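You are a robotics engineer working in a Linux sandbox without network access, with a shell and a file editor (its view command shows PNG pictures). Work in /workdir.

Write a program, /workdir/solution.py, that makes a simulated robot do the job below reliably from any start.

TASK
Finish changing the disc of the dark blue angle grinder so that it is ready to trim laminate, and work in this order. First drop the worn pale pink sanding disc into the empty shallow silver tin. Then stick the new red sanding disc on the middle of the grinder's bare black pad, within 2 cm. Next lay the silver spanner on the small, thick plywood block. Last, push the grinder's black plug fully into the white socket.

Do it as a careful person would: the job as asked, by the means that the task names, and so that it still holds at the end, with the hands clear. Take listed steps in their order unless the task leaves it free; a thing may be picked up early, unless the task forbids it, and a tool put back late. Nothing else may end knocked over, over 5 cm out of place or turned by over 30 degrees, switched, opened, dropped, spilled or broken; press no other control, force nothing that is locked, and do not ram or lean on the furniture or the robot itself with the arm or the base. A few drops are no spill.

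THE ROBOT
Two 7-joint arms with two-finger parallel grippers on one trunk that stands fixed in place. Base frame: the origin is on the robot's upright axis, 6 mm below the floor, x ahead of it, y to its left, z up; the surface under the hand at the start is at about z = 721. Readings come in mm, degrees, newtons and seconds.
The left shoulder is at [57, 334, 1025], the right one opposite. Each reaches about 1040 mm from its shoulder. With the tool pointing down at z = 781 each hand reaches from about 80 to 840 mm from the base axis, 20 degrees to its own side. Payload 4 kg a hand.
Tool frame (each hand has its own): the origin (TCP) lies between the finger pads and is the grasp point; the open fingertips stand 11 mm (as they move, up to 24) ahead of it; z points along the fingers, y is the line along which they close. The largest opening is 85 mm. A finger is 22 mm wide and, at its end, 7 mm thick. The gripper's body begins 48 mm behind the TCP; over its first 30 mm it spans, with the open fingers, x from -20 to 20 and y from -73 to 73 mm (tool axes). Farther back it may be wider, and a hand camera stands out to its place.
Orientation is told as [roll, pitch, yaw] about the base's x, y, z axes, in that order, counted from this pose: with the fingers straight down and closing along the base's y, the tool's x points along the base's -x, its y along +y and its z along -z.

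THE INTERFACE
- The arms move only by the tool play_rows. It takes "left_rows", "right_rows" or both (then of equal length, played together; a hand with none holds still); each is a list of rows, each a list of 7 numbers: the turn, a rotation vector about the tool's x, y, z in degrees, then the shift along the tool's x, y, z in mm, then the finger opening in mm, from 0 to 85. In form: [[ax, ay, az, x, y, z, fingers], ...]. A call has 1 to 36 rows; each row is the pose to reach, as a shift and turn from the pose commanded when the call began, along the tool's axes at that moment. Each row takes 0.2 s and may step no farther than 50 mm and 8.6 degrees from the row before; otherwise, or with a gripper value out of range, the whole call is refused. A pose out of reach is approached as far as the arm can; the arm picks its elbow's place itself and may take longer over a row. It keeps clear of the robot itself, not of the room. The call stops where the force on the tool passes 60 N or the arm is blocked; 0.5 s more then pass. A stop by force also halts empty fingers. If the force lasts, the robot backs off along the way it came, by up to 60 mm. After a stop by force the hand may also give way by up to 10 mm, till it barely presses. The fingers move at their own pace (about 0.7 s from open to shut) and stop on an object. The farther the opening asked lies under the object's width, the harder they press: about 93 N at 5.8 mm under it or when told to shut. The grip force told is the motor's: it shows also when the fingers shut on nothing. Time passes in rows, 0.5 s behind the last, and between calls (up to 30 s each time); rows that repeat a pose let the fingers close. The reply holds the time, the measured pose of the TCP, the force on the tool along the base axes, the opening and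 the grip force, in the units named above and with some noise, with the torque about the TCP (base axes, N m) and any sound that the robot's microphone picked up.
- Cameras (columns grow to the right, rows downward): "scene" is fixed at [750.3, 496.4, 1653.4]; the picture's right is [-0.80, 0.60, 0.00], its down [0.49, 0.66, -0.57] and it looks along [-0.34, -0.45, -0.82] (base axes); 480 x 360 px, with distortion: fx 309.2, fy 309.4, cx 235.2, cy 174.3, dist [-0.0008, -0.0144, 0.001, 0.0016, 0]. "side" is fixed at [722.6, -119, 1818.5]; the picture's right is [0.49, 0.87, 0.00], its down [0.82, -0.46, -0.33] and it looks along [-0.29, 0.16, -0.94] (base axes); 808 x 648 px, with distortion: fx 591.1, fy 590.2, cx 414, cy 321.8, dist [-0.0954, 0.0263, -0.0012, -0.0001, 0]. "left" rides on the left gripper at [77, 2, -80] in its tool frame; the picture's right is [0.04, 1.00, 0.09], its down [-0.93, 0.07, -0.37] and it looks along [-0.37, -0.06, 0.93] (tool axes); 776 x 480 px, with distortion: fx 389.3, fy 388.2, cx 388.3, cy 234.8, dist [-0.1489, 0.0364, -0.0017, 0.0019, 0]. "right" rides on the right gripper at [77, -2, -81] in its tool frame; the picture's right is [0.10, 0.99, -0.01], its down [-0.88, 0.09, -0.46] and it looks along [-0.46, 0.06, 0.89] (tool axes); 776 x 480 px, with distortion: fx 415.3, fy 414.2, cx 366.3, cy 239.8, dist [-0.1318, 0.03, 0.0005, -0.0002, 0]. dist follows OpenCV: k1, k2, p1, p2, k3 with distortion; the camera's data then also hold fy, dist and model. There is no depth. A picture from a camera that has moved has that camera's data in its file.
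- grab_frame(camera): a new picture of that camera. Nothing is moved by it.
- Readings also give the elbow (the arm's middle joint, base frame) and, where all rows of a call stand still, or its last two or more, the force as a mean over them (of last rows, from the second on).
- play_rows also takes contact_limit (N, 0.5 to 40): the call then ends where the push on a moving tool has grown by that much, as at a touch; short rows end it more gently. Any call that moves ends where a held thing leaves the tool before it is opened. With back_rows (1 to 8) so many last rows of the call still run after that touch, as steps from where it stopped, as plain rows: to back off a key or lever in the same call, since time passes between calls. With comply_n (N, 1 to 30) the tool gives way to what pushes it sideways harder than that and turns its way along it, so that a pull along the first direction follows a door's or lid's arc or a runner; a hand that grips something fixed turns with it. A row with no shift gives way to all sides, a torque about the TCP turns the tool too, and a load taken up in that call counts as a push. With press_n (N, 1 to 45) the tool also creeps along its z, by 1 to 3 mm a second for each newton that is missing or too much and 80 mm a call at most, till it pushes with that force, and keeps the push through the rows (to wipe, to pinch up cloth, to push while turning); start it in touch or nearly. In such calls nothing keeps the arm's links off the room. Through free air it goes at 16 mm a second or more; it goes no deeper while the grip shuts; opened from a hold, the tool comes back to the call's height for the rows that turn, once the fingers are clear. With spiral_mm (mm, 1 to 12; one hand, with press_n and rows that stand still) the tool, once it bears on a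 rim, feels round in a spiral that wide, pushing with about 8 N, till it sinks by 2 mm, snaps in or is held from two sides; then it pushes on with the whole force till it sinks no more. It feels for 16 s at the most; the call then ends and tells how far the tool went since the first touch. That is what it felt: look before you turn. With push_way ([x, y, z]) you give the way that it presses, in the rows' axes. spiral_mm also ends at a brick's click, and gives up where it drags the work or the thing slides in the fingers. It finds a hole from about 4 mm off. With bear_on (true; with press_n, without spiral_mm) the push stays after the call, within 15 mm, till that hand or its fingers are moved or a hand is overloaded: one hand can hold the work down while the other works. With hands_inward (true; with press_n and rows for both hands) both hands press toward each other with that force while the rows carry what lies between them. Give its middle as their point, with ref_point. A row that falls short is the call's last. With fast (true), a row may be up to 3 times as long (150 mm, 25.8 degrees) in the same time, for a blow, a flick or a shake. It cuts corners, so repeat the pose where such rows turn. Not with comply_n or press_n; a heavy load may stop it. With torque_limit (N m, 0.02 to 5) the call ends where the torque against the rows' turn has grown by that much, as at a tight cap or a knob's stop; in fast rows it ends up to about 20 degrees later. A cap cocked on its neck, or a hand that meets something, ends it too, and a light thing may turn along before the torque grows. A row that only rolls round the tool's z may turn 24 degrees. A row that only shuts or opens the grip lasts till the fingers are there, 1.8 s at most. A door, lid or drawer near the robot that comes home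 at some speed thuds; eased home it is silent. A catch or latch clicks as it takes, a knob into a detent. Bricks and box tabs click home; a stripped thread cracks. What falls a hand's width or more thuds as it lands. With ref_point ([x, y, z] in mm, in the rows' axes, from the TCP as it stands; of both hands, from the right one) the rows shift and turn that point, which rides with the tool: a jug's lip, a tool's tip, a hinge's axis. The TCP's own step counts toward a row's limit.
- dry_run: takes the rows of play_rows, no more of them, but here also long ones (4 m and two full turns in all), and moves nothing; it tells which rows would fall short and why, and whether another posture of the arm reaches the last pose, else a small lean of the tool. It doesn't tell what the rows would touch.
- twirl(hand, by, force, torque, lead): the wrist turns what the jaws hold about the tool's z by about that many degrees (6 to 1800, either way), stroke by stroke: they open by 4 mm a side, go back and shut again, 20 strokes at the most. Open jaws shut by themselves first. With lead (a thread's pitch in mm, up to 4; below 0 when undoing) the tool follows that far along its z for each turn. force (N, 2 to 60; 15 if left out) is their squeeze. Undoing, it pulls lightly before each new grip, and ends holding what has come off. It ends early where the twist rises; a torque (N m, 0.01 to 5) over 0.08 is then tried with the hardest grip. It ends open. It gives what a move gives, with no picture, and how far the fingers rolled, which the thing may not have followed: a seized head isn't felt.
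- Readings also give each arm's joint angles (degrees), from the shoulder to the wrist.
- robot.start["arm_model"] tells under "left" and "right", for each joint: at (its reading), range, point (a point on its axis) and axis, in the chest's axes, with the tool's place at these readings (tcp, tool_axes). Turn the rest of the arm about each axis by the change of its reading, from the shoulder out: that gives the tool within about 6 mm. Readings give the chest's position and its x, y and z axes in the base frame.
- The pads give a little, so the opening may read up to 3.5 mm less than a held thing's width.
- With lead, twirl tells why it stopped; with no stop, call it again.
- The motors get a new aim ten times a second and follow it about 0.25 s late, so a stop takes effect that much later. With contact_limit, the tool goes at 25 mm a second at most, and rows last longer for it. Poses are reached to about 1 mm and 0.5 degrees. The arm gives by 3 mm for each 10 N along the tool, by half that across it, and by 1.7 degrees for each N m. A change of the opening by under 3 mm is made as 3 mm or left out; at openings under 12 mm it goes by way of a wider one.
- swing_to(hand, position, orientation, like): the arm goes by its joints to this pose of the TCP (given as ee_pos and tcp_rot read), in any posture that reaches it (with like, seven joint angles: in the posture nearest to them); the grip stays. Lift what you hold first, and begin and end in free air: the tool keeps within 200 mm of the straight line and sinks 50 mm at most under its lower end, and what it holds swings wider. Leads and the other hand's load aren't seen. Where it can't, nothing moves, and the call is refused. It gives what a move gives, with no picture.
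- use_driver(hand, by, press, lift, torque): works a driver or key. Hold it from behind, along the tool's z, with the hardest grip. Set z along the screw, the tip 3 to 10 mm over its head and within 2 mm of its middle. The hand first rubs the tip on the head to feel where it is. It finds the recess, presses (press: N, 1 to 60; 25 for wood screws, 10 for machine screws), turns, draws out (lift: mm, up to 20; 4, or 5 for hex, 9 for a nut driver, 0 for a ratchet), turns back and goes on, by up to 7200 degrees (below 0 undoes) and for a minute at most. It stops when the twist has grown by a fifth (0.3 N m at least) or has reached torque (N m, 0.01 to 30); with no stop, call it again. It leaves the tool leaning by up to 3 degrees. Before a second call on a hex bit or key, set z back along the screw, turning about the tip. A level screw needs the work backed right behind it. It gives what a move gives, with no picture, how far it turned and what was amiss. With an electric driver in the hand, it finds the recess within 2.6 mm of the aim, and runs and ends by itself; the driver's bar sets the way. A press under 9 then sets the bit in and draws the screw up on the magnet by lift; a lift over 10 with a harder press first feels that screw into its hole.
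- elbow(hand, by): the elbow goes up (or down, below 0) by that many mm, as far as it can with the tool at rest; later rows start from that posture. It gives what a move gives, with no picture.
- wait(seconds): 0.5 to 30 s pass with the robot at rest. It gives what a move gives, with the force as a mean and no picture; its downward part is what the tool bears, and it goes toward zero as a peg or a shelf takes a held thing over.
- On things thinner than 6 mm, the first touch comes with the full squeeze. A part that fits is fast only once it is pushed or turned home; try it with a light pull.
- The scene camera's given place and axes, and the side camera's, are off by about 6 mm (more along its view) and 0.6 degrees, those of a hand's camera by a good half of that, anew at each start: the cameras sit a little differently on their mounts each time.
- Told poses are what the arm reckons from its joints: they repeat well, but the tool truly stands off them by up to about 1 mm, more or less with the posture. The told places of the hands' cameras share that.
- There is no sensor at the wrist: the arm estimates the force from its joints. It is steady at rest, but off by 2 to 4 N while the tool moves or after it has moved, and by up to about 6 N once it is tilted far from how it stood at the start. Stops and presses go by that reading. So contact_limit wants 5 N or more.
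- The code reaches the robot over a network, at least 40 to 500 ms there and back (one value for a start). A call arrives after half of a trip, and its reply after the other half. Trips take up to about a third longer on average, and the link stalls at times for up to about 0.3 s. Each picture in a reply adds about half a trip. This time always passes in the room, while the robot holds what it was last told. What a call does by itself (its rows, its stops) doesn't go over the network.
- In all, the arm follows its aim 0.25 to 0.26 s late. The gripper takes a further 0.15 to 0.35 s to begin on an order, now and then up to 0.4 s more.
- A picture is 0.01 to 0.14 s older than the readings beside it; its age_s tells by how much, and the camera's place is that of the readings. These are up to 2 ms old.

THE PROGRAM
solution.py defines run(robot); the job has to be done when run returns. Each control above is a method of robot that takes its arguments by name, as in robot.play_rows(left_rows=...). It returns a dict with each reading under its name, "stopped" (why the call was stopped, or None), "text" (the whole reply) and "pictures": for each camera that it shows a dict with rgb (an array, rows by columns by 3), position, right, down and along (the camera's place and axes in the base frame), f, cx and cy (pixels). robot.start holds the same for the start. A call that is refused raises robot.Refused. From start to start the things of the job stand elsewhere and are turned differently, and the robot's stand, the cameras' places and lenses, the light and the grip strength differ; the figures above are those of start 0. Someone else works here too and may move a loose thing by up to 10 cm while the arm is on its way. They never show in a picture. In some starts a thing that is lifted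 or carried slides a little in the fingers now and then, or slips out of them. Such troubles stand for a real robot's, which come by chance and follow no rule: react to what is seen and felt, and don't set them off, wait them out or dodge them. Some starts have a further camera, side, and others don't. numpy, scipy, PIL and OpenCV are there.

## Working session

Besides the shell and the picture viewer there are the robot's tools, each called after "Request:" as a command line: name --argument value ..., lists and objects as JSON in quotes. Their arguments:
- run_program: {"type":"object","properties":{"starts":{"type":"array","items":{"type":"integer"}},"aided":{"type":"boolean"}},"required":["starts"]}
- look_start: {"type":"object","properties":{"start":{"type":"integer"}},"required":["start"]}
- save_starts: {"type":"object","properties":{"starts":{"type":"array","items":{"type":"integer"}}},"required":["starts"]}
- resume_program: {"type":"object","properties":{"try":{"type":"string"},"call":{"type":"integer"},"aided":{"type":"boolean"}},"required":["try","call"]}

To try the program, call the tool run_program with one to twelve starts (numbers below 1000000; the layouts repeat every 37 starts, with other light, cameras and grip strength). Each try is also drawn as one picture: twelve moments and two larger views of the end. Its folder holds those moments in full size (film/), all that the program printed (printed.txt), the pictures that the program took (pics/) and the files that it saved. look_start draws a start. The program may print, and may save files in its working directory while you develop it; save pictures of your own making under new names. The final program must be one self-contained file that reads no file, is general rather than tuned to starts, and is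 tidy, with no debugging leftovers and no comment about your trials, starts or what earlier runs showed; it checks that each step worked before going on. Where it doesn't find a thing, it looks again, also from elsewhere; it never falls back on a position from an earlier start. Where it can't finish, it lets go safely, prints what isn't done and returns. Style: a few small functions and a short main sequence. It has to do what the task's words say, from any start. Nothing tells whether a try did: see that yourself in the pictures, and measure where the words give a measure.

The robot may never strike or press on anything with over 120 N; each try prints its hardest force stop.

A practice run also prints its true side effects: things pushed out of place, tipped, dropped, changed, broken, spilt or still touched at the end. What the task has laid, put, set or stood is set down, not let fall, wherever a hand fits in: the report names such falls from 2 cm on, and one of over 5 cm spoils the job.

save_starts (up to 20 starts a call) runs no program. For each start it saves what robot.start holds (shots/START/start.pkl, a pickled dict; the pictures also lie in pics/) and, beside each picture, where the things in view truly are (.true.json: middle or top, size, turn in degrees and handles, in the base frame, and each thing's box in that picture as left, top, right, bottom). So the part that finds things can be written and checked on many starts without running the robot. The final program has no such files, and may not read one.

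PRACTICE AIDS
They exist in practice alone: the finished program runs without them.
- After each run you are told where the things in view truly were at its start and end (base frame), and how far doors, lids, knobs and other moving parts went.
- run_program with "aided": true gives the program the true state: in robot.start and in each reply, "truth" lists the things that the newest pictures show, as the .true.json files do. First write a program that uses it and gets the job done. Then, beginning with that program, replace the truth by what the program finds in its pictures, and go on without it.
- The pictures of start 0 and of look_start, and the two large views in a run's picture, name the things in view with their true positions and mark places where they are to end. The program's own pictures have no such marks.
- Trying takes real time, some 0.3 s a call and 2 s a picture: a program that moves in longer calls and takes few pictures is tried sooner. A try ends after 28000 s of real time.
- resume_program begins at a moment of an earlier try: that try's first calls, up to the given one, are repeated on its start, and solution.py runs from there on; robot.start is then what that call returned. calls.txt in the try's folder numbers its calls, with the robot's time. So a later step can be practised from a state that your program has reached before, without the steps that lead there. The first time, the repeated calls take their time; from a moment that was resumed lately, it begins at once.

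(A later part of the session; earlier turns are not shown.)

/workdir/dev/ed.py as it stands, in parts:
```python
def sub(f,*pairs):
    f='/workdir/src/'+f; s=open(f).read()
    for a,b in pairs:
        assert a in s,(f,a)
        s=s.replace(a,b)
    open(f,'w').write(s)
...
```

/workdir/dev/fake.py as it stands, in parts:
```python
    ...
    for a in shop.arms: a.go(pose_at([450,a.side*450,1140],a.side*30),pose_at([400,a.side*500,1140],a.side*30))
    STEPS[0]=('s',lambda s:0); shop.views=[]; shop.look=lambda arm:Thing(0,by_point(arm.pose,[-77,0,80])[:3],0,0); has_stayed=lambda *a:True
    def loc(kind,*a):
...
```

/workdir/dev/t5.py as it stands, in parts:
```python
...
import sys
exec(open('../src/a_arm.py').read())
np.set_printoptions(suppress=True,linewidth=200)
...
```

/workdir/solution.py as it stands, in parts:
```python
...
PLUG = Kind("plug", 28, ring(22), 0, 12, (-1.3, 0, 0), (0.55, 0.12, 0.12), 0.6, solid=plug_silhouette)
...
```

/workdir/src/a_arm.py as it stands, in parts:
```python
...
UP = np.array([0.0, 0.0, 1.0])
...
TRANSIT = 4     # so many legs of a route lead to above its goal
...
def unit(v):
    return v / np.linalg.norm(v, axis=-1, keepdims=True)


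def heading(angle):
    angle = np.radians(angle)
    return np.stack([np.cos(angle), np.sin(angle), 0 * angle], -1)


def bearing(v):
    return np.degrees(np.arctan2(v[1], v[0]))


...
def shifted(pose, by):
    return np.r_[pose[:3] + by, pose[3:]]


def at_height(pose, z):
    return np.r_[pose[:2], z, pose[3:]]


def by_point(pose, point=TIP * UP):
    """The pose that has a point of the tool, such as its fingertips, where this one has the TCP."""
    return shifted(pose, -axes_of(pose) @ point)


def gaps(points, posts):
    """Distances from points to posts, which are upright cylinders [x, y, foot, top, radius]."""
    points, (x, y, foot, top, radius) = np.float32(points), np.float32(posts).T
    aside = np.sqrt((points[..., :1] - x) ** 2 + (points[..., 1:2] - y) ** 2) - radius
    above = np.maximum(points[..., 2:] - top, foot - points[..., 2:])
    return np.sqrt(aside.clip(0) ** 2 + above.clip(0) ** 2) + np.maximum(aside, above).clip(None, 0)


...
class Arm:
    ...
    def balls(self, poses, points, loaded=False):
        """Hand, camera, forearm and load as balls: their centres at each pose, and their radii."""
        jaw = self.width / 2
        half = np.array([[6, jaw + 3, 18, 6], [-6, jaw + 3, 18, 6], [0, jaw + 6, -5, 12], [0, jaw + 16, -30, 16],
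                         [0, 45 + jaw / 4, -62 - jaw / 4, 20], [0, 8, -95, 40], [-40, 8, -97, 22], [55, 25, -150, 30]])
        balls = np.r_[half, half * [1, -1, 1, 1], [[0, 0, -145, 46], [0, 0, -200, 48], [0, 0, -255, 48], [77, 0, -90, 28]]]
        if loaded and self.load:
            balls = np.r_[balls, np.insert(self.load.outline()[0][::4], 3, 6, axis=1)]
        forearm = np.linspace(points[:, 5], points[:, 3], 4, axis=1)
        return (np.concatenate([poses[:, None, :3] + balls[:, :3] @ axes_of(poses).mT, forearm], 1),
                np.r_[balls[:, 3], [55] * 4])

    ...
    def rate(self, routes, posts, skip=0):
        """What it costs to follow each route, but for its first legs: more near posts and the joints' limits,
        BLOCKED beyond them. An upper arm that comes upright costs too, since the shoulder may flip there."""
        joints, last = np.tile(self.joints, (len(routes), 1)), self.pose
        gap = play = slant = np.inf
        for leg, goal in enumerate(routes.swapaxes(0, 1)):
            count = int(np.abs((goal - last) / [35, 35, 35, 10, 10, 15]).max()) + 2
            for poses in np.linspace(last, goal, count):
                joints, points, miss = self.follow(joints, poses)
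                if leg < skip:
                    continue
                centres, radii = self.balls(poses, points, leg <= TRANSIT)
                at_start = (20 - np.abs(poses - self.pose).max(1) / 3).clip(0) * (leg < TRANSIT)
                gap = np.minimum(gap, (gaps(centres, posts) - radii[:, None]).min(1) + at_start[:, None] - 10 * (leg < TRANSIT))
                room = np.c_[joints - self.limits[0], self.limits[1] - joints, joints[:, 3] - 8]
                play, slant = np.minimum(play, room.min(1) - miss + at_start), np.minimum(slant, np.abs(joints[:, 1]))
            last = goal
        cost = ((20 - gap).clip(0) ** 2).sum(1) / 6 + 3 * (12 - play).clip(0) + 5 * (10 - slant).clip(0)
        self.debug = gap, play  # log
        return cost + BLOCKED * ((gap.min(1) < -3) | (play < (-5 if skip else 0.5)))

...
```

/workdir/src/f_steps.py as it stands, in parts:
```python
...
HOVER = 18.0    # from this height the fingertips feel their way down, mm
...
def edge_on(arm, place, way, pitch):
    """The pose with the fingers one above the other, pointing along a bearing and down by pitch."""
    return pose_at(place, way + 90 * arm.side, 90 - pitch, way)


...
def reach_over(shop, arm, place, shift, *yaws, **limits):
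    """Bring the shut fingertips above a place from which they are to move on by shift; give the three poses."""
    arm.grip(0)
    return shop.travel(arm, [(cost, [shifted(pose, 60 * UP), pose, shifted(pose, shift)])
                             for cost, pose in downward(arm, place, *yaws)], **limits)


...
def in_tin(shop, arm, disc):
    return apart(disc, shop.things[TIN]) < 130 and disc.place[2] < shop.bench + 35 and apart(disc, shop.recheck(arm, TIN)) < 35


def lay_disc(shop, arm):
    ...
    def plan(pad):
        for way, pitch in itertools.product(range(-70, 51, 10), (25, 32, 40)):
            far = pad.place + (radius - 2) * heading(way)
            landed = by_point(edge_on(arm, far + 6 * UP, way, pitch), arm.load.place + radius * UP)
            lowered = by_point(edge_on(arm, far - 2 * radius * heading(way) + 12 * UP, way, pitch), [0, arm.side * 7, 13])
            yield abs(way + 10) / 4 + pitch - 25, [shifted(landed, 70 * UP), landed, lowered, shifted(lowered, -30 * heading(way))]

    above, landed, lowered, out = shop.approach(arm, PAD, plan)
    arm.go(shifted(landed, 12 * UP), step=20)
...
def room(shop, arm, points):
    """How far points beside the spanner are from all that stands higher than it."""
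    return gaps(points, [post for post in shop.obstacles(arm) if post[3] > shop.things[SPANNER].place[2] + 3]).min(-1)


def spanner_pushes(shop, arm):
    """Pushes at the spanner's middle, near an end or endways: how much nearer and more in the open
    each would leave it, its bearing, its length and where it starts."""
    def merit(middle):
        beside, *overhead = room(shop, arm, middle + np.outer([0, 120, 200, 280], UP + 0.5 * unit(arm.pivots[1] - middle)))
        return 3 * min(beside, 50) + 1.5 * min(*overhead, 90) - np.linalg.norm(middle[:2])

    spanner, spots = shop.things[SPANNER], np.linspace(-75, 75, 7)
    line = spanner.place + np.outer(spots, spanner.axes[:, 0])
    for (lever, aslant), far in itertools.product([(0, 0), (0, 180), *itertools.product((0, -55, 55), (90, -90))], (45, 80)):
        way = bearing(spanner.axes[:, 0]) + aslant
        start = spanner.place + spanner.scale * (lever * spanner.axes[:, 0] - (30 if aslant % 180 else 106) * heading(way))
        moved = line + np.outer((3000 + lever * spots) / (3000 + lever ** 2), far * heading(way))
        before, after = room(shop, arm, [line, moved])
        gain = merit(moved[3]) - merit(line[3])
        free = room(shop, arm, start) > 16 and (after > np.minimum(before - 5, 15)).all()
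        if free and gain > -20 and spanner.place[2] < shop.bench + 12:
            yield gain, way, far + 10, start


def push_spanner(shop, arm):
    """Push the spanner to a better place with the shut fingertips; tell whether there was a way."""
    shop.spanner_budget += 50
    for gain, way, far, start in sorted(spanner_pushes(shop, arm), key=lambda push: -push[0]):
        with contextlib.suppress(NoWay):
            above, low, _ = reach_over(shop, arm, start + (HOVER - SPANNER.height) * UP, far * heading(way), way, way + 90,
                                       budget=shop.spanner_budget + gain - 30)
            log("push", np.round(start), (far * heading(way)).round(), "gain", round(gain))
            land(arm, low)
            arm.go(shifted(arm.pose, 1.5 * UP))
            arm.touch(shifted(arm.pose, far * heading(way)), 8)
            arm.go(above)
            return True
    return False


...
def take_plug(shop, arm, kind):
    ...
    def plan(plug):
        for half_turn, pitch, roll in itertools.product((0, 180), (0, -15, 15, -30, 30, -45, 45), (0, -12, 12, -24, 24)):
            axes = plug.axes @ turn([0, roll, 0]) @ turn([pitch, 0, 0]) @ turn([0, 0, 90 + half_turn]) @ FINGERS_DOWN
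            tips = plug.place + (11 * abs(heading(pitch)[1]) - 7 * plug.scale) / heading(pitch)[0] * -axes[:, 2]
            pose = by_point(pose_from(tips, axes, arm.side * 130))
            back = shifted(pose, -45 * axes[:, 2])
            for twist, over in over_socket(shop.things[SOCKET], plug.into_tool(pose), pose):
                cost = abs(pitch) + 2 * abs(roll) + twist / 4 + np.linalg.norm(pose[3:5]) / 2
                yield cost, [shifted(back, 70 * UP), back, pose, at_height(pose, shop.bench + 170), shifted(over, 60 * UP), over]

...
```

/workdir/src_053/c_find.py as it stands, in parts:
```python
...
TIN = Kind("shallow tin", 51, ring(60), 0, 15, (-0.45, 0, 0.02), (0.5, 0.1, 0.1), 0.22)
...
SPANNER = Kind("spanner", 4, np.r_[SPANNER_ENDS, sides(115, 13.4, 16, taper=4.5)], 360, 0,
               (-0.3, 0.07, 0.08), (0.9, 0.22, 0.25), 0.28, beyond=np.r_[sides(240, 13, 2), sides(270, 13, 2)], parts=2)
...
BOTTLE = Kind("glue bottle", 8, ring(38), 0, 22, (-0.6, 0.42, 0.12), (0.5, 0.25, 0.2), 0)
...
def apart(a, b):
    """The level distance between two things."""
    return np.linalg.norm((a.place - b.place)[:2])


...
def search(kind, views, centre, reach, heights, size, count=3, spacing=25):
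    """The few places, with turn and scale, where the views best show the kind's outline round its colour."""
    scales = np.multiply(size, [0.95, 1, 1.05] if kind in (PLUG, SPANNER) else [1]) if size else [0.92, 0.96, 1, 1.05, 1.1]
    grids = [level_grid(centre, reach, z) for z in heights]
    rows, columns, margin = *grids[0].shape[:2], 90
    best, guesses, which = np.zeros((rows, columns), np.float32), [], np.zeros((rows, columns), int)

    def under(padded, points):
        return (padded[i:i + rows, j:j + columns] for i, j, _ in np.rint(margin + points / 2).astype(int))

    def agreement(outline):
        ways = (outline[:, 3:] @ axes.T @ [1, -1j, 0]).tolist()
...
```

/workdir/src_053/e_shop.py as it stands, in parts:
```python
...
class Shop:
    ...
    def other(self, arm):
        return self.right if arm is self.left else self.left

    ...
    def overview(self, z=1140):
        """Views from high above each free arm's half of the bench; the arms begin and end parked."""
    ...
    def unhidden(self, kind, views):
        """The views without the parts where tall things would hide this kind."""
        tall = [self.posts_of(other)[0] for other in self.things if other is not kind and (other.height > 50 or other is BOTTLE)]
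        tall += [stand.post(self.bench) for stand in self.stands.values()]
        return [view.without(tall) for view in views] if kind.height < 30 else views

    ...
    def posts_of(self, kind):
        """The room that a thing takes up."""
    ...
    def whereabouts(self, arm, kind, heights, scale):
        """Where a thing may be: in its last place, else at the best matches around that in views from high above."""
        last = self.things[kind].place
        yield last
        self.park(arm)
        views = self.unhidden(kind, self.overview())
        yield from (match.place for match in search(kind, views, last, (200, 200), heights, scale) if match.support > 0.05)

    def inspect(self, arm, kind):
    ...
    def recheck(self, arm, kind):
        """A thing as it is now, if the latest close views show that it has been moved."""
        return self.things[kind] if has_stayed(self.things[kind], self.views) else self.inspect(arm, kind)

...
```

```bash
cd /workdir/dev && cat > /tmp/e9.py <<'EOF'
from ed import *
sub('a_arm.py',
('''        balls = np.r_[half, half * [1, -1, 1, 1], [[0, 0, -145, 46], [0, 0, -200, 48], [0, 0, -255, 48], [77, 0, -90, 28]]]
''','''        middle = [[0, 0, -145, 46], [0, 0, -200, 48], [0, 0, -255, 48], [77, 0, -90, 28]]
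        balls = np.r_[half, half * [1, -1, 1, 1], middle]
'''),
('''                gap = np.minimum(gap, (gaps(centres, posts) - radii[:, None]).min(1) + at_start[:, None] - 10 * (leg < TRANSIT))
''','''                nearest = (gaps(centres, posts) - radii[:, None]).min(1)
                gap = np.minimum(gap, nearest + at_start[:, None] - 10 * (leg < TRANSIT))
'''))
sub('c_find.py',
('''    scales = np.multiply(size, [0.95, 1, 1.05] if kind in (PLUG, SPANNER) else [1]) if size else [0.92, 0.96, 1, 1.05, 1.1]
''','''    leeway = [0.95, 1, 1.05] if kind in (PLUG, SPANNER) else [1]
    scales = np.multiply(size, leeway) if size else [0.92, 0.96, 1, 1.05, 1.1]
'''))
sub('e_shop.py',
('''        tall = [self.posts_of(other)[0] for other in self.things if other is not kind and (other.height > 50 or other is BOTTLE)]
''','''        tall = [self.posts_of(other)[0] for other in self.things
                if other is not kind and (other.height > 50 or other is BOTTLE)]
'''),
('''        views = self.unhidden(kind, self.overview())
        yield from (match.place for match in search(kind, views, last, (200, 200), heights, scale) if match.support > 0.05)
''','''        matches = search(kind, self.unhidden(kind, self.overview()), last, (200, 200), heights, scale)
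        yield from (match.place for match in matches if match.support > 0.05)
'''))
sub('f_steps.py',
('''    return apart(disc, shop.things[TIN]) < 130 and disc.place[2] < shop.bench + 35 and apart(disc, shop.recheck(arm, TIN)) < 35
''','''    if apart(disc, shop.things[TIN]) > 130 or disc.place[2] > shop.bench + 35:
        return False
    return apart(disc, shop.recheck(arm, TIN)) < 35
'''),
('''            lowered = by_point(edge_on(arm, far - 2 * radius * heading(way) + 12 * UP, way, pitch), [0, arm.side * 7, 13])
            yield abs(way + 10) / 4 + pitch - 25, [shifted(landed, 70 * UP), landed, lowered, shifted(lowered, -30 * heading(way))]

    above, landed,''','''            near = far - 2 * radius * heading(way)
            lowered = by_point(edge_on(arm, near + 12 * UP, way, pitch), [0, arm.side * 7, 13])
            out = shifted(lowered, -30 * heading(way))
            yield abs(way + 10) / 4 + pitch - 25, [shifted(landed, 70 * UP), landed, lowered, out]

    _, landed,'''),
('''        beside, *overhead = room(shop, arm, middle + np.outer([0, 120, 200, 280], UP + 0.5 * unit(arm.pivots[1] - middle)))
''','''        up_the_arm = UP + 0.5 * unit(arm.pivots[1] - middle)
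        beside, *overhead = room(shop, arm, middle + np.outer([0, 120, 200, 280], up_the_arm))
'''),
('''    for (lever, aslant), far in itertools.product([(0, 0), (0, 180), *itertools.product((0, -55, 55), (90, -90))], (45, 80)):
        way = bearing(spanner.axes[:, 0]) + aslant
        start = spanner.place + spanner.scale * (lever * spanner.axes[:, 0] - (30 if aslant % 180 else 106) * heading(way))
''','''    pushes = [(0, 0), (0, 180), *itertools.product((0, -55, 55), (90, -90))]
    for (lever, aslant), far in itertools.product(pushes, (45, 80)):
        way, run_up = bearing(spanner.axes[:, 0]) + aslant, 30 if aslant % 180 else 106
        start = spanner.place + spanner.scale * (lever * spanner.axes[:, 0] - run_up * heading(way))
'''),
('''            above, low, _ = reach_over(shop, arm, start + (HOVER - SPANNER.height) * UP, far * heading(way), way, way + 90,
                                       budget=shop.spanner_budget + gain - 30)
''','''            above, low, _ = reach_over(shop, arm, start + (HOVER - SPANNER.height) * UP, far * heading(way),
                                       way, way + 90, budget=shop.spanner_budget + gain - 30)
'''),
('''            back = shifted(pose, -45 * axes[:, 2])
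''','''            back, lifted = shifted(pose, -45 * axes[:, 2]), at_height(pose, shop.bench + 170)
'''),
('back, pose, at_height(pose, shop.bench + 170), shifted(over','back, pose, lifted, shifted(over'))
EOF
PYTHONPATH=. python3 /tmp/e9.py; python3 build.py; sed -i 's/has_stayed=lambda \*a:True/has_stayed=lambda *a:True; rim_under=lambda d,g,v:g[0]/' fake.py; timeout 550 python3 fake.py 3 11 2>&1 | cut -c1-300; cd ..; python3 dev/build.py final; awk 'length>121' solution.py | wc -l; cp solution.py /workdir/final_a.py
```

```text
1302 lines
3 rows 1527 calls 132 30s look max 145 | take_di 103 g3 (6) p18|bring !spanner|reach_o 134 g10 (5) p11|push ![-45.   5.] w-0|bring !spanner|push ![-80.   8.] w-42|take_sp 112 g3 (6) p24|lay_spa 71 g4 (6) p22
11 rows 1155 calls 103 23s look max 95 | take_di 103 g3 (6) p26|lay_dis 176 g-1 (13) p6
1247 lines
0
```

Request:
run_program --starts '[123,124,125,126,127,128,129,130,131,132,133,134]'

```text
start 123: the program ran to its end; ended at 545 s after 217 calls; force stops 2, the hardest at 84 N; side effects: none; picture: runs/053_start123/film.png
truly, at the start (base frame, mm): used sanding disc middle [530.0, -111.0, 834.0], turned 94.0 degrees; shallow tin middle [772.0, -104.0, 745.0], turned -106.0 degrees; new coarse disc middle [508.0, 75.0, 793.0], turned 94.0 degrees; grinder pad face top [663.0, 370.0, 817.0], turned 94.0 degrees; spanner middle [702.0, 85.0, 724.0], turned 72.0 degrees; plywood block middle [490.0, 216.0, 729.0], turned -31.0 degrees; grinder plug middle [430.0, -243.0, 741.0], turned -111.0 degrees; socket middle [414.0, -412.0, 751.0], turned 94.0 degrees; glue spreader middle [644.0, 195.0, 997.0], turned 88.0 degrees; cut-off glue bottle middle [644.0, 195.0, 858.0], turned 63.0 degrees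; wood stain tin middle [550.0, -104.0, 777.0], turned 94.0 degrees; claw hammer middle [580.0, -401.0, 735.0], turned 101.0 degrees; amber screw tub middle [682.0, -243.0, 759.0], turned 96.0 degrees; small wax polish tin middle [508.0, 75.0, 757.0], turned 94.0 degrees; grinder pad middle [663.0, 370.0, 811.0], turned to 0.0 degrees (shut 0.0, open 360.0); laminate chip middle [658.0, -288.0, 721.0], turned 147.0 degrees
truly, at the end (base frame, mm): used sanding disc middle [775.0, -104.0, 725.0], turned 103.0 degrees; shallow tin middle [772.0, -104.0, 745.0], turned -106.0 degrees; new coarse disc middle [663.0, 374.0, 818.0], turned 35.0 degrees; grinder pad face top [663.0, 370.0, 817.0], turned 94.0 degrees; spanner middle [495.0, 216.0, 741.0], turned -30.0 degrees; plywood block middle [490.0, 216.0, 729.0], turned -31.0 degrees; grinder plug middle [415.0, -412.0, 765.0], turned -86.0 degrees; socket middle [414.0, -412.0, 751.0], turned 94.0 degrees; glue spreader middle [644.0, 195.0, 997.0], turned 88.0 degrees; grinder pad middle [663.0, 370.0, 811.0], turned to 0.2 degrees (shut 0.0, open 360.0); angle grinder middle [548.0, 361.0, 756.0], turned 4.0 degrees; grinder switch middle [572.0, 331.0, 750.0], slid to 0.0 (shut 0.0, open 11.0); flat file middle [591.0, 442.0, 723.0], turned -173.0 degrees
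truly, parts that move: grinder pad turns from 0 (shut) to 360 (open) degrees: 0 at the start, 0 to 0.2 on the way, 0.2 at the end; grinder switch slides from 0 (shut) to 11 (open) mm: 0 at the start, 0 to 0 on the way, 0 at the end

start 124: the program ran to its end; ended at 500 s after 183 calls; force stops 0; side effects: none; picture: runs/053_start124/film.png
truly, at the start (base frame, mm): used sanding disc middle [570.0, -76.0, 935.0], turned 93.0 degrees; shallow tin middle [752.0, -95.0, 835.0], turned 175.0 degrees; new coarse disc middle [549.0, 132.0, 884.0], turned 93.0 degrees; grinder pad face top [729.0, 461.0, 915.0], turned 93.0 degrees; spanner middle [728.0, 132.0, 811.0], turned -101.0 degrees; plywood block middle [477.0, 265.0, 816.0], turned 83.0 degrees; grinder plug middle [436.0, -175.0, 829.0], turned -105.0 degrees; socket middle [435.0, -413.0, 843.0], turned 93.0 degrees; glue spreader middle [661.0, 260.0, 1120.0], turned 83.0 degrees; wood stain tin middle [593.0, -70.0, 871.0], turned 93.0 degrees; claw hammer middle [622.0, -404.0, 823.0], turned 100.0 degrees; cut-off glue bottle middle [661.0, 260.0, 963.0], turned 58.0 degrees; grinder cord middle [402.0, 305.0, 812.0]; small wax polish tin middle [549.0, 132.0, 845.0], turned 93.0 degrees; laminate chip middle [720.0, -279.0, 808.0], turned 151.0 degrees; grinder switch middle [626.0, 418.0, 840.0], slid to 0.0 (shut 0.0, open 12.0)
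truly, at the end (base frame, mm): used sanding disc middle [756.0, -98.0, 812.0], turned 43.0 degrees; shallow tin middle [752.0, -95.0, 835.0], turned 175.0 degrees; new coarse disc middle [726.0, 459.0, 916.0], turned 53.0 degrees; grinder pad face top [729.0, 461.0, 915.0], turned 93.0 degrees; spanner middle [475.0, 261.0, 829.0], turned -126.0 degrees; plywood block middle [477.0, 265.0, 816.0], turned 83.0 degrees; grinder plug middle [435.0, -413.0, 857.0], turned -87.0 degrees; socket middle [435.0, -413.0, 843.0], turned 93.0 degrees; glue spreader middle [661.0, 260.0, 1120.0], turned 83.0 degrees; angle grinder middle [599.0, 453.0, 847.0], turned 3.0 degrees; grinder switch middle [626.0, 418.0, 840.0], slid to 0.0 (shut 0.0, open 12.0); cut-off glue bottle middle [661.0, 260.0, 963.0], turned 58.0 degrees; grinder cord middle [425.0, 279.0, 814.0]; grinder pad middle [729.0, 461.0, 909.0], turned to -0.3 degrees (shut 0.0, open 360.0); flat file middle [668.0, 559.0, 810.0], turned -175.0 degrees; claw hammer middle [622.0, -404.0, 823.0], turned 100.0 degrees
truly, parts that move: grinder switch slides from 0 (shut) to 12 (open) mm: 0 at the start, 0 to 0 on the way, 0 at the end; grinder pad turns from 0 (shut) to 360 (open) degrees: 0 at the start, -0.3 to 0.1 on the way, -0.3 at the end; spindle lock button slides from 0 (shut) to 4 (open) mm: -0 at the start, -0 to -0 on the way, -0 at the end

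start 125: the program ran to its end; ended at 463 s after 180 calls; force stops 0; side effects: none; picture: runs/053_start125/film.png
truly, at the start (base frame, mm): used sanding disc middle [517.0, -96.0, 842.0], turned 94.0 degrees; shallow tin middle [688.0, -110.0, 751.0], turned 115.0 degrees; new coarse disc middle [496.0, 93.0, 792.0], turned 94.0 degrees; grinder pad face top [656.0, 392.0, 824.0], turned 94.0 degrees; spanner middle [723.0, 108.0, 730.0], turned 137.0 degrees; plywood block middle [403.0, 255.0, 735.0], turned 152.0 degrees; grinder plug middle [425.0, -89.0, 747.0], turned -29.0 degrees; socket middle [397.0, -402.0, 757.0], turned 94.0 degrees; glue spreader middle [595.0, 257.0, 993.0], turned 99.0 degrees; cut-off glue bottle middle [595.0, 257.0, 859.0], turned 74.0 degrees; wood stain tin middle [537.0, -90.0, 784.0], turned 94.0 degrees; grinder switch middle [563.0, 353.0, 755.0], slid to 0.0 (shut 0.0, open 11.0); angle grinder middle [538.0, 384.0, 762.0], turned 4.0 degrees; grinder pad middle [656.0, 392.0, 818.0], turned to 0.0 degrees (shut 0.0, open 360.0); claw hammer middle [566.0, -392.0, 740.0], turned 101.0 degrees; grinder cord middle [348.0, 274.0, 735.0]
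truly, at the end (base frame, mm): used sanding disc middle [686.0, -107.0, 731.0], turned 95.0 degrees; shallow tin middle [688.0, -110.0, 751.0], turned 115.0 degrees; new coarse disc middle [649.0, 394.0, 825.0], turned 45.0 degrees; grinder pad face top [656.0, 392.0, 824.0], turned 94.0 degrees; spanner middle [399.0, 256.0, 747.0], turned 153.0 degrees; plywood block middle [403.0, 255.0, 735.0], turned 152.0 degrees; grinder plug middle [397.0, -403.0, 771.0], turned -86.0 degrees; socket middle [397.0, -402.0, 757.0], turned 94.0 degrees; glue spreader middle [595.0, 257.0, 993.0], turned 99.0 degrees; cut-off glue bottle middle [595.0, 257.0, 859.0], turned 74.0 degrees; grinder pad middle [656.0, 392.0, 818.0], turned to 0.3 degrees (shut 0.0, open 360.0); angle grinder middle [538.0, 384.0, 762.0], turned 4.0 degrees; grinder switch middle [563.0, 353.0, 755.0], slid to 0.0 (shut 0.0, open 11.0); flat file middle [605.0, 461.0, 728.0], turned -173.0 degrees
truly, parts that move: grinder switch slides from 0 (shut) to 11 (open) mm: 0 at the start, 0 to 0 on the way, 0 at the end; grinder pad turns from 0 (shut) to 360 (open) degrees: 0 at the start, 0 to 1.1 on the way, 0.3 at the end

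start 126: the program ran to its end; ended at 475 s after 182 calls; force stops 0; side effects: none; picture: runs/053_start126/film.png
truly, at the start (base frame, mm): used sanding disc middle [535.0, -103.0, 804.0], turned 94.0 degrees; shallow tin middle [755.0, -111.0, 717.0], turned -4.0 degrees; new coarse disc middle [514.0, 78.0, 764.0], turned 94.0 degrees; grinder pad face top [666.0, 365.0, 787.0], turned 94.0 degrees; spanner middle [706.0, 39.0, 697.0], turned 100.0 degrees; plywood block middle [459.0, 251.0, 701.0], turned -167.0 degrees; grinder plug middle [486.0, -311.0, 714.0], turned -120.0 degrees; socket middle [421.0, -397.0, 722.0], turned 94.0 degrees; glue spreader middle [659.0, 193.0, 930.0], turned 143.0 degrees; cut-off glue bottle middle [659.0, 192.0, 811.0], turned 118.0 degrees; small wax polish tin middle [514.0, 78.0, 728.0], turned 94.0 degrees; wood stain tin middle [554.0, -97.0, 748.0], turned 94.0 degrees; claw hammer middle [583.0, -386.0, 706.0], turned 101.0 degrees; grinder switch middle [578.0, 327.0, 721.0], slid to 0.0 (shut 0.0, open 10.0); grinder pad middle [666.0, 365.0, 781.0], turned to 0.0 degrees (shut 0.0, open 360.0); grinder cord middle [373.0, 250.0, 702.0]
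truly, at the end (base frame, mm): used sanding disc middle [760.0, -111.0, 698.0], turned 33.0 degrees; shallow tin middle [755.0, -111.0, 717.0], turned -4.0 degrees; new coarse disc middle [659.0, 367.0, 788.0], turned 34.0 degrees; grinder pad face top [666.0, 365.0, 787.0], turned 94.0 degrees; spanner middle [455.0, 250.0, 713.0], turned -167.0 degrees; plywood block middle [460.0, 251.0, 701.0], turned -167.0 degrees; grinder plug middle [421.0, -397.0, 736.0], turned -87.0 degrees; socket middle [421.0, -397.0, 722.0], turned 94.0 degrees; glue spreader middle [659.0, 193.0, 930.0], turned 143.0 degrees; grinder pad middle [666.0, 365.0, 781.0], turned to -0.1 degrees (shut 0.0, open 360.0)
truly, parts that move: grinder switch slides from 0 (shut) to 10 (open) mm: 0 at the start, 0 to 0 on the way, 0 at the end; grinder pad turns from 0 (shut) to 360 (open) degrees: 0 at the start, -0.1 to 0 on the way, -0.1 at the end

start 127: the program ran to its end; ended at 866 s after 324 calls; force stops 0; side effects: none; picture: runs/053_start127/film.png
truly, at the start (base frame, mm): used sanding disc middle [546.0, -119.0, 813.0], turned 94.0 degrees; shallow tin middle [703.0, -122.0, 726.0], turned -161.0 degrees; new coarse disc middle [523.0, 61.0, 766.0], turned 94.0 degrees; grinder pad face top [674.0, 348.0, 796.0], turned 94.0 degrees; spanner middle [731.0, 14.0, 706.0], turned -171.0 degrees; plywood block middle [438.0, 210.0, 711.0], turned 8.0 degrees; grinder plug middle [402.0, -218.0, 719.0], turned -83.0 degrees; socket middle [434.0, -412.0, 731.0], turned 94.0 degrees; glue spreader middle [675.0, 161.0, 950.0], turned 84.0 degrees; cut-off glue bottle middle [676.0, 161.0, 826.0], turned 59.0 degrees; wood stain tin middle [565.0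, -113.0, 757.0], turned 94.0 degrees; grinder switch middle [586.0, 309.0, 730.0], slid to 0.0 (shut 0.0, open 10.0); angle grinder middle [562.0, 339.0, 736.0], turned 4.0 degrees; grinder pad middle [674.0, 348.0, 790.0], turned to 0.0 degrees (shut 0.0, open 360.0); claw hammer middle [594.0, -401.0, 716.0], turned 101.0 degrees; grinder cord middle [387.0, 213.0, 703.0]
truly, at the end (base frame, mm): used sanding disc middle [705.0, -126.0, 707.0], turned 20.0 degrees; shallow tin middle [703.0, -122.0, 726.0], turned -161.0 degrees; new coarse disc middle [667.0, 354.0, 797.0], turned 26.0 degrees; grinder pad face top [674.0, 348.0, 796.0], turned 89.0 degrees; spanner middle [752.0, 114.0, 706.0], turned -175.0 degrees; plywood block middle [438.0, 210.0, 711.0], turned 8.0 degrees; grinder plug middle [402.0, -218.0, 719.0], turned -83.0 degrees; socket middle [434.0, -412.0, 731.0], turned 94.0 degrees
truly, parts that move: grinder switch slides from 0 (shut) to 10 (open) mm: 0 at the start, 0 to 0 on the way, 0 at the end; grinder pad turns from 0 (shut) to 360 (open) degrees: 0 at the start, -5.6 to 0.6 on the way, -5.6 at the end
Not done: spanner onto the block, plug into the socket (the spanner did not get there).

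start 128: the program ran to its end; ended at 502 s after 183 calls; force stops 0; side effects: none; picture: runs/053_start128/film.png
truly, at the start (base frame, mm): used sanding disc middle [535.0, -111.0, 830.0], turned 88.0 degrees; shallow tin middle [789.0, 7.0, 740.0], turned -125.0 degrees; new coarse disc middle [532.0, 77.0, 784.0], turned 88.0 degrees; grinder pad face top [720.0, 355.0, 812.0], turned 88.0 degrees; spanner middle [637.0, -6.0, 719.0], turned 94.0 degrees; plywood block middle [439.0, 229.0, 724.0], turned 90.0 degrees; grinder plug middle [440.0, -67.0, 736.0], turned 179.0 degrees; socket middle [386.0, -400.0, 746.0], turned 88.0 degrees; glue spreader middle [726.0, 231.0, 969.0], turned 122.0 degrees; claw hammer middle [554.0, -407.0, 730.0], turned 95.0 degrees; small wax polish tin middle [532.0, 77.0, 750.0], turned 88.0 degrees; cut-off glue bottle middle [726.0, 231.0, 842.0], turned 97.0 degrees; wood stain tin middle [555.0, -107.0, 772.0], turned 88.0 degrees; amber screw tub middle [702.0, -246.0, 754.0], turned 108.0 degrees; laminate chip middle [656.0, -320.0, 716.0], turned -147.0 degrees; grinder switch middle [625.0, 326.0, 744.0], slid to 0.0 (shut 0.0, open 11.0)
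truly, at the end (base frame, mm): used sanding disc middle [793.0, 5.0, 720.0], turned 92.0 degrees; shallow tin middle [790.0, 7.0, 740.0], turned -125.0 degrees; new coarse disc middle [709.0, 356.0, 813.0], turned 69.0 degrees; grinder pad face top [720.0, 355.0, 812.0], turned 89.0 degrees; spanner middle [438.0, 229.0, 737.0], turned 90.0 degrees; plywood block middle [440.0, 228.0, 724.0], turned 90.0 degrees; grinder plug middle [386.0, -400.0, 759.0], turned 88.0 degrees; socket middle [386.0, -400.0, 746.0], turned 88.0 degrees; glue spreader middle [726.0, 231.0, 969.0], turned 122.0 degrees
truly, parts that move: grinder switch slides from 0 (shut) to 11 (open) mm: 0 at the start, 0 to 0 on the way, 0 at the end; grinder pad turns from 0 (shut) to 360 (open) degrees: 0 at the start, 0 to 1 on the way, 1 at the end

start 129: the program ran to its end; ended at 517 s after 183 calls; force stops 0; side effects: none; picture: runs/053_start129/film.png
truly, at the start (base frame, mm): used sanding disc middle [569.0, -130.0, 890.0], turned 88.0 degrees; shallow tin middle [802.0, -154.0, 794.0], turned -94.0 degrees; new coarse disc middle [567.0, 71.0, 843.0], turned 88.0 degrees; grinder pad face top [766.0, 369.0, 871.0], turned 88.0 degrees; spanner middle [727.0, -16.0, 771.0], turned -178.0 degrees; plywood block middle [561.0, 206.0, 776.0], turned -35.0 degrees; grinder plug middle [550.0, -222.0, 790.0], turned 111.0 degrees; socket middle [412.0, -440.0, 801.0], turned 88.0 degrees; wood stain tin middle [592.0, -126.0, 828.0], turned 88.0 degrees; small wax polish tin middle [567.0, 71.0, 805.0], turned 88.0 degrees; claw hammer middle [592.0, -447.0, 782.0], turned 95.0 degrees; grinder cord middle [444.0, 280.0, 776.0]; glue spreader middle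 [765.0, 250.0, 1064.0], turned 157.0 degrees; cut-off glue bottle middle [765.0, 250.0, 916.0], turned 132.0 degrees; laminate chip middle [692.0, -344.0, 768.0], turned -169.0 degrees; grinder switch middle [665.0, 337.0, 798.0], slid to 0.0 (shut 0.0, open 11.0)
truly, at the end (base frame, mm): used sanding disc middle [808.0, -155.0, 772.0], turned 103.0 degrees; shallow tin middle [802.0, -154.0, 794.0], turned -94.0 degrees; new coarse disc middle [765.0, 368.0, 872.0], turned 32.0 degrees; grinder pad face top [766.0, 369.0, 871.0], turned 92.0 degrees; spanner middle [561.0, 205.0, 789.0], turned 161.0 degrees; plywood block middle [562.0, 206.0, 776.0], turned -35.0 degrees; grinder plug middle [412.0, -440.0, 815.0], turned 88.0 degrees; socket middle [412.0, -440.0, 801.0], turned 88.0 degrees; glue spreader middle [765.0, 250.0, 1064.0], turned 157.0 degrees; claw hammer middle [592.0, -447.0, 782.0], turned 95.0 degrees; grinder cord middle [420.0, 249.0, 782.0]; angle grinder middle [642.0, 373.0, 805.0], turned -2.0 degrees; grinder switch middle [665.0, 337.0, 798.0], slid to 0.0 (shut 0.0, open 11.0)
truly, parts that move: grinder switch slides from 0 (shut) to 11 (open) mm: 0 at the start, 0 to 0 on the way, 0 at the end; grinder pad turns from 0 (shut) to 360 (open) degrees: 0 at the start, 0 to 3.2 on the way, 3.2 at the end

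start 130: the program ran to its end; ended at 499 s after 183 calls; force stops 0; side effects: none; picture: runs/053_start130/film.png
truly, at the start (base frame, mm): used sanding disc middle [501.0, -145.0, 938.0], turned 87.0 degrees; shallow tin middle [713.0, -186.0, 838.0], turned -88.0 degrees; new coarse disc middle [503.0, 65.0, 889.0], turned 87.0 degrees; grinder pad face top [717.0, 374.0, 919.0], turned 87.0 degrees; spanner middle [772.0, 3.0, 814.0], turned 157.0 degrees; plywood block middle [521.0, 220.0, 819.0], turned -67.0 degrees; grinder plug middle [392.0, -331.0, 833.0], turned -95.0 degrees; socket middle [332.0, -466.0, 846.0], turned 87.0 degrees; wood stain tin middle [525.0, -141.0, 874.0], turned 87.0 degrees; small wax polish tin middle [503.0, 65.0, 849.0], turned 87.0 degrees; glue spreader middle [696.0, 226.0, 1123.0], turned 106.0 degrees; grinder cord middle [389.0, 271.0, 815.0]; claw hammer middle [519.0, -476.0, 827.0], turned 94.0 degrees; cut-off glue bottle middle [696.0, 226.0, 966.0], turned 81.0 degrees; laminate chip middle [627.0, -369.0, 811.0], turned -113.0 degrees
truly, at the end (base frame, mm): used sanding disc middle [717.0, -187.0, 815.0], turned 117.0 degrees; shallow tin middle [713.0, -186.0, 838.0], turned -88.0 degrees; new coarse disc middle [716.0, 374.0, 919.0], turned 40.0 degrees; grinder pad face top [717.0, 374.0, 919.0], turned 89.0 degrees; spanner middle [520.0, 219.0, 832.0], turned 113.0 degrees; plywood block middle [521.0, 220.0, 819.0], turned -67.0 degrees; grinder plug middle [332.0, -467.0, 860.0], turned -93.0 degrees; socket middle [332.0, -466.0, 846.0], turned 87.0 degrees; claw hammer middle [519.0, -476.0, 827.0], turned 94.0 degrees; angle grinder middle [586.0, 380.0, 850.0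], turned -3.0 degrees; glue spreader middle [696.0, 226.0, 1123.0], turned 106.0 degrees; grinder switch middle [610.0, 342.0, 843.0], slid to 0.0 (shut 0.0, open 12.0); grinder pad middle [717.0, 374.0, 912.0], turned to 2.1 degrees (shut 0.0, open 360.0); flat file middle [645.0, 463.0, 813.0], turned -180.0 degrees; grinder cord middle [387.0, 254.0, 816.0]; laminate chip middle [627.0, -369.0, 811.0], turned -113.0 degrees
truly, parts that move: grinder switch slides from 0 (shut) to 12 (open) mm: 0 at the start, 0 to 0 on the way, 0 at the end; grinder pad turns from 0 (shut) to 360 (open) degrees: 0 at the start, 0 to 2.1 on the way, 2.1 at the end

start 131: the program ran to its end; ended at 509 s after 181 calls; force stops 0; side effects: none; picture: runs/053_start131/film.png
truly, at the start (base frame, mm): used sanding disc middle [534.0, -107.0, 819.0], turned 88.0 degrees; shallow tin middle [699.0, -133.0, 732.0], turned 73.0 degrees; new coarse disc middle [531.0, 77.0, 781.0], turned 88.0 degrees; grinder pad face top [713.0, 349.0, 802.0], turned 88.0 degrees; spanner middle [693.0, 3.0, 711.0], turned -121.0 degrees; plywood block middle [505.0, 212.0, 715.0], turned 116.0 degrees; grinder plug middle [463.0, -171.0, 728.0], turned -126.0 degrees; socket middle [390.0, -390.0, 737.0], turned 88.0 degrees; glue spreader middle [700.0, 219.0, 955.0], turned 92.0 degrees; cut-off glue bottle middle [700.0, 219.0, 831.0], turned 67.0 degrees; claw hammer middle [552.0, -396.0, 721.0], turned 95.0 degrees; small wax polish tin middle [531.0, 77.0, 744.0], turned 88.0 degrees; wood stain tin middle [554.0, -103.0, 763.0], turned 88.0 degrees; grinder switch middle [620.0, 320.0, 736.0], slid to 0.0 (shut 0.0, open 10.0); grinder cord middle [405.0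, 278.0, 713.0]; angle grinder middle [599.0, 352.0, 742.0], turned -2.0 degrees
truly, at the end (base frame, mm): used sanding disc middle [704.0, -130.0, 712.0], turned 103.0 degrees; shallow tin middle [699.0, -133.0, 732.0], turned 73.0 degrees; new coarse disc middle [711.0, 349.0, 803.0], turned 51.0 degrees; grinder pad face top [713.0, 349.0, 802.0], turned 88.0 degrees; spanner middle [506.0, 212.0, 727.0], turned -63.0 degrees; plywood block middle [505.0, 212.0, 715.0], turned 116.0 degrees; grinder plug middle [390.0, -390.0, 751.0], turned -92.0 degrees; socket middle [390.0, -390.0, 737.0], turned 88.0 degrees; glue spreader middle [700.0, 219.0, 955.0], turned 92.0 degrees
truly, parts that move: grinder switch slides from 0 (shut) to 10 (open) mm: 0 at the start, 0 to 0 on the way, 0 at the end; grinder pad turns from 0 (shut) to 360 (open) degrees: 0 at the start, -0.9 to 0.2 on the way, 0.2 at the end

start 132: the program ran to its end; ended at 608 s after 226 calls; force stops 0; side effects: none; picture: runs/053_start132/film.png
truly, at the start (base frame, mm): used sanding disc middle [514.0, -62.0, 812.0], turned 91.0 degrees; shallow tin middle [719.0, 10.0, 725.0], turned 13.0 degrees; new coarse disc middle [502.0, 119.0, 772.0], turned 91.0 degrees; grinder pad face top [668.0, 397.0, 795.0], turned 91.0 degrees; spanner middle [745.0, 100.0, 705.0], turned 167.0 degrees; plywood block middle [418.0, 249.0, 709.0], turned -153.0 degrees; grinder plug middle [410.0, -200.0, 721.0], turned -24.0 degrees; socket middle [385.0, -347.0, 730.0], turned 91.0 degrees; glue spreader middle [592.0, 251.0, 965.0], turned 176.0 degrees; cut-off glue bottle middle [592.0, 251.0, 833.0], turned 151.0 degrees; grinder pad middle [668.0, 397.0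, 789.0], turned to 0.0 degrees (shut 0.0, open 360.0); grinder switch middle [578.0, 364.0, 729.0], slid to 0.0 (shut 0.0, open 10.0); angle grinder middle [556.0, 394.0, 735.0], turned 1.0 degrees; flat file middle [602.0, 470.0, 704.0], turned -176.0 degrees; small wax polish tin middle [502.0, 119.0, 736.0], turned 91.0 degrees; grinder cord middle [377.0, 282.0, 709.0]
truly, at the end (base frame, mm): used sanding disc middle [720.0, 7.0, 706.0], turned 74.0 degrees; shallow tin middle [719.0, 10.0, 725.0], turned 13.0 degrees; new coarse disc middle [666.0, 398.0, 795.0], turned 29.0 degrees; grinder pad face top [668.0, 397.0, 795.0], turned 91.0 degrees; spanner middle [415.0, 246.0, 721.0], turned -154.0 degrees; plywood block middle [418.0, 249.0, 709.0], turned -153.0 degrees; grinder plug middle [385.0, -347.0, 744.0], turned -89.0 degrees; socket middle [385.0, -347.0, 730.0], turned 91.0 degrees; glue spreader middle [592.0, 251.0, 965.0], turned 176.0 degrees; cut-off glue bottle middle [592.0, 251.0, 833.0], turned 151.0 degrees; grinder pad middle [668.0, 397.0, 789.0], turned to 0.2 degrees (shut 0.0, open 360.0); angle grinder middle [556.0, 394.0, 735.0], turned 1.0 degrees
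truly, parts that move: grinder pad turns from 0 (shut) to 360 (open) degrees: 0 at the start, 0 to 0.2 on the way, 0.2 at the end; grinder switch slides from 0 (shut) to 10 (open) mm: 0 at the start, 0 to 0 on the way, 0 at the end; spindle lock button slides from 0 (shut) to 4 (open) mm: -0 at the start, -0 to -0 on the way, -0 at the end

start 133: the program ran to its end; ended at 560 s after 223 calls; force stops 0; side effects: none; picture: runs/053_start133/film.png
truly, at the start (base frame, mm): used sanding disc middle [532.0, -81.0, 928.0], turned 96.0 degrees; shallow tin middle [788.0, -13.0, 828.0], turned 87.0 degrees; new coarse disc middle [503.0, 127.0, 876.0], turned 96.0 degrees; grinder pad face top [670.0, 462.0, 909.0], turned 96.0 degrees; spanner middle [637.0, 35.0, 805.0], turned 121.0 degrees; plywood block middle [467.0, 271.0, 810.0], turned -1.0 degrees; grinder plug middle [501.0, -250.0, 824.0], turned 122.0 degrees; socket middle [410.0, -423.0, 836.0], turned 96.0 degrees; glue spreader middle [679.0, 263.0, 1096.0], turned 70.0 degrees; small wax polish tin middle [503.0, 127.0, 838.0], turned 96.0 degrees; cut-off glue bottle middle [679.0, 263.0, 948.0], turned 45.0 degrees; wood stain tin middle [555.0, -73.0, 864.0], turned 96.0 degrees; grinder cord middle [354.0, 356.0, 806.0]; grinder switch middle [569.0, 415.0, 833.0], slid to 0.0 (shut 0.0, open 12.0); claw hammer middle [597.0, -406.0, 817.0], turned 102.0 degrees; angle grinder middle [540.0, 449.0, 840.0], turned 6.0 degrees
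truly, at the end (base frame, mm): used sanding disc middle [788.0, -19.0, 806.0], turned 90.0 degrees; shallow tin middle [788.0, -13.0, 828.0], turned 87.0 degrees; new coarse disc middle [658.0, 462.0, 909.0], turned 56.0 degrees; grinder pad face top [670.0, 462.0, 909.0], turned 97.0 degrees; spanner middle [467.0, 274.0, 824.0], turned 45.0 degrees; plywood block middle [467.0, 271.0, 810.0], turned -1.0 degrees; grinder plug middle [411.0, -422.0, 850.0], turned 96.0 degrees; socket middle [410.0, -423.0, 836.0], turned 96.0 degrees; angle grinder middle [540.0, 449.0, 840.0], turned 6.0 degrees; glue spreader middle [679.0, 263.0, 1096.0], turned 70.0 degrees; grinder pad middle [670.0, 462.0, 902.0], turned to 1.3 degrees (shut 0.0, open 360.0); grinder switch middle [569.0, 416.0, 833.0], slid to 0.0 (shut 0.0, open 12.0); grinder cord middle [335.0, 334.0, 808.0]; flat file middle [587.0, 540.0, 803.0], turned -171.0 degrees; cut-off glue bottle middle [679.0, 263.0, 948.0], turned 45.0 degrees; claw hammer middle [593.0, -405.0, 817.0], turned 101.0 degrees
truly, parts that move: grinder switch slides from 0 (shut) to 12 (open) mm: 0 at the start, 0 to 0 on the way, 0 at the end; grinder pad turns from 0 (shut) to 360 (open) degrees: 0 at the start, 0 to 1.3 on the way, 1.3 at the end

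start 134: the program ran to its end; ended at 1058 s after 371 calls; force stops 0; side effects: none; picture: runs/053_start134/film.png
truly, at the start (base frame, mm): used sanding disc middle [502.0, -49.0, 810.0], turned 95.0 degrees; shallow tin middle [674.0, -65.0, 724.0], turned 63.0 degrees; new coarse disc middle [478.0, 130.0, 763.0], turned 95.0 degrees; grinder pad face top [626.0, 418.0, 794.0], turned 95.0 degrees; spanner middle [681.0, 116.0, 704.0], turned 48.0 degrees; plywood block middle [444.0, 236.0, 709.0], turned -178.0 degrees; grinder plug middle [396.0, -231.0, 720.0], turned 100.0 degrees; socket middle [392.0, -342.0, 729.0], turned 95.0 degrees; glue spreader middle [622.0, 286.0, 968.0], turned 78.0 degrees; cut-off glue bottle middle [622.0, 286.0, 834.0], turned 53.0 degrees; wood stain tin middle [520.0, -43.0, 755.0], turned 95.0 degrees; claw hammer middle [552.0, -330.0, 713.0], turned 102.0 degrees; grinder pad middle [626.0, 418.0, 788.0], turned to 0.0 degrees (shut 0.0, open 360.0); grinder switch middle [538.0, 379.0, 728.0], slid to 0.0 (shut 0.0, open 10.0); small wax polish tin middle [478.0, 131.0, 731.0], turned 95.0 degrees; angle grinder middle [514.0, 408.0, 734.0], turned 5.0 degrees
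truly, at the end (base frame, mm): used sanding disc middle [676.0, -65.0, 705.0], turned 91.0 degrees; shallow tin middle [674.0, -65.0, 724.0], turned 62.0 degrees; new coarse disc middle [622.0, 417.0, 794.0], turned 39.0 degrees; grinder pad face top [626.0, 418.0, 794.0], turned 94.0 degrees; spanner middle [446.0, 237.0, 721.0], turned 3.0 degrees; plywood block middle [444.0, 236.0, 709.0], turned -178.0 degrees; grinder plug middle [392.0, -342.0, 743.0], turned 96.0 degrees; socket middle [392.0, -342.0, 729.0], turned 95.0 degrees; glue spreader middle [622.0, 286.0, 968.0], turned 78.0 degrees; grinder pad middle [626.0, 418.0, 788.0], turned to -0.4 degrees (shut 0.0, open 360.0); cut-off glue bottle middle [622.0, 286.0, 834.0], turned 53.0 degrees; angle grinder middle [514.0, 408.0, 734.0], turned 5.0 degrees; grinder switch middle [538.0, 379.0, 728.0], slid to 0.0 (shut 0.0, open 10.0)
truly, parts that move: grinder pad turns from 0 (shut) to 360 (open) degrees: 0 at the start, -0.8 to 0 on the way, -0.4 at the end; grinder switch slides from 0 (shut) to 10 (open) mm: 0 at the start, 0 to 0 on the way, 0 at the end; spindle lock button slides from 0 (shut) to 4 (open) mm: -0 at the start, -0 to -0 on the way, -0 at the end
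```

View /workdir/runs/053_start127/film.png

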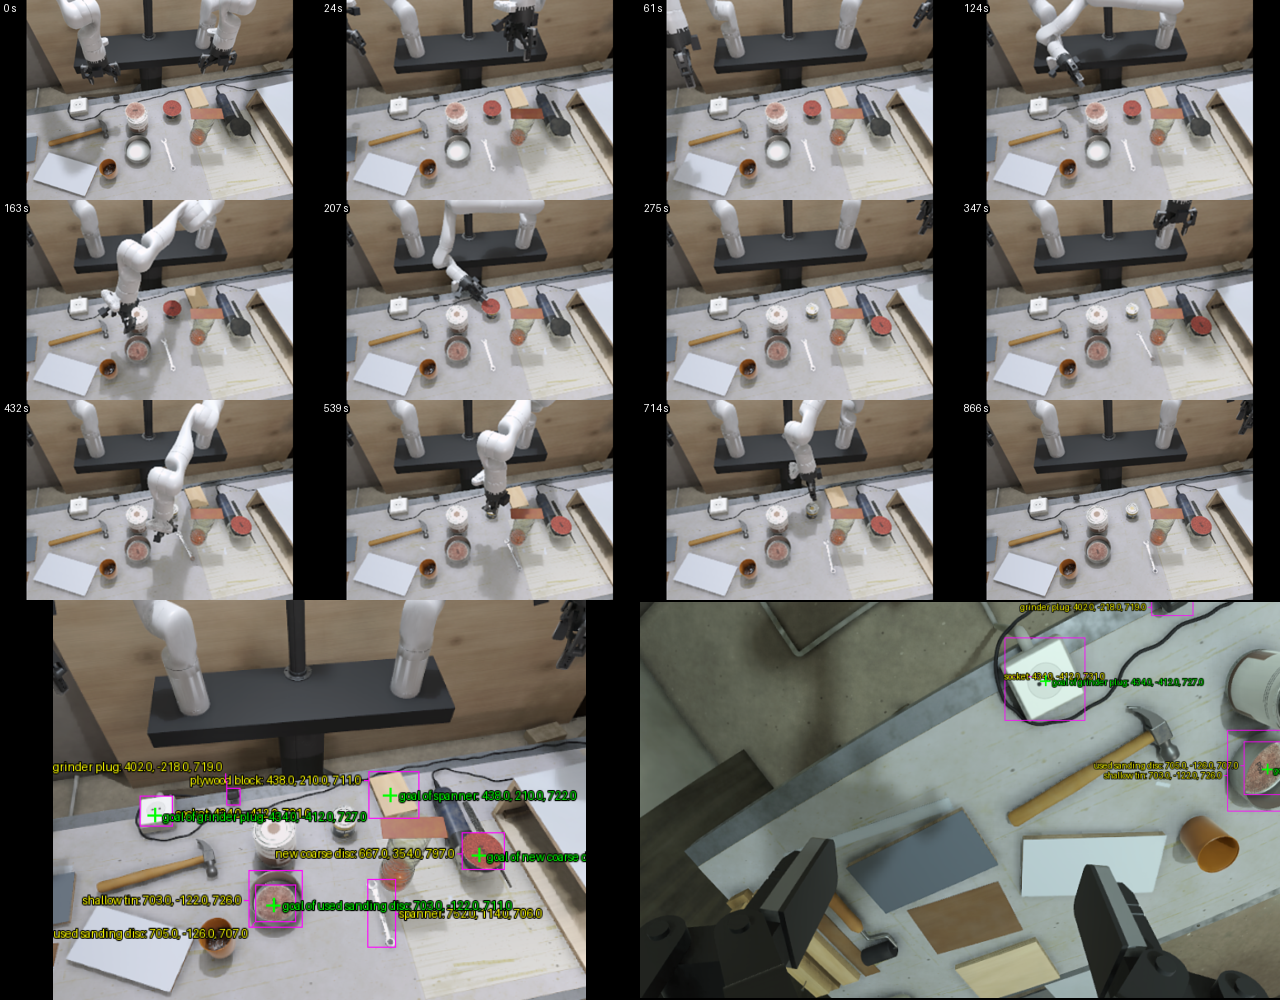

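```bash
cd /workdir; ls runs/053_start123 runs/053_start123/pics | head -16 | tr '\n' ' '; echo; grep -v "play_rows$\|grab_frame$\|swing_to$" runs/053_start*/calls.txt | head; f=$(ls runs/053_start123/pics/*.json | tail -1); head -c 500 $f; echo; python3 - <<'EOF'
import glob,json,os,numpy as np
for s,first in((123,36),(127,36),(132,27),(133,36),(134,18)):
    fs=[f for f in sorted(glob.glob(f'/workdir/runs/053_start{s}/pics/*.json'),key=lambda f:int(os.path.basename(f).split('_')[0])) if not os.path.basename(f).startswith('000')]
    print(s,len(fs))
EOF
```

```text
runs/053_start123: calls.txt film film.png pics printed.txt solution.py  runs/053_start123/pics: 000_left.json 000_left.png 000_right.json 000_right.png 000_scene.json 000_scene.png 000_side.json 
{"position": [267.0, -358.8, 1024.0], "right": [0.3356, 0.9414, -0.0362], "down": [0.8361, -0.28, 0.4718], "along": [0.434, -0.1885, -0.881], "f": 362.0, "cx": 386.3, "cy": 236.7, "fy": 361.7, "dist": [-0.1075, 0.042, 0.0, 0.0011, 0], "model": "radial", "age_s": 0.027}
123 55
127 84
132 66
133 65
134 110
```

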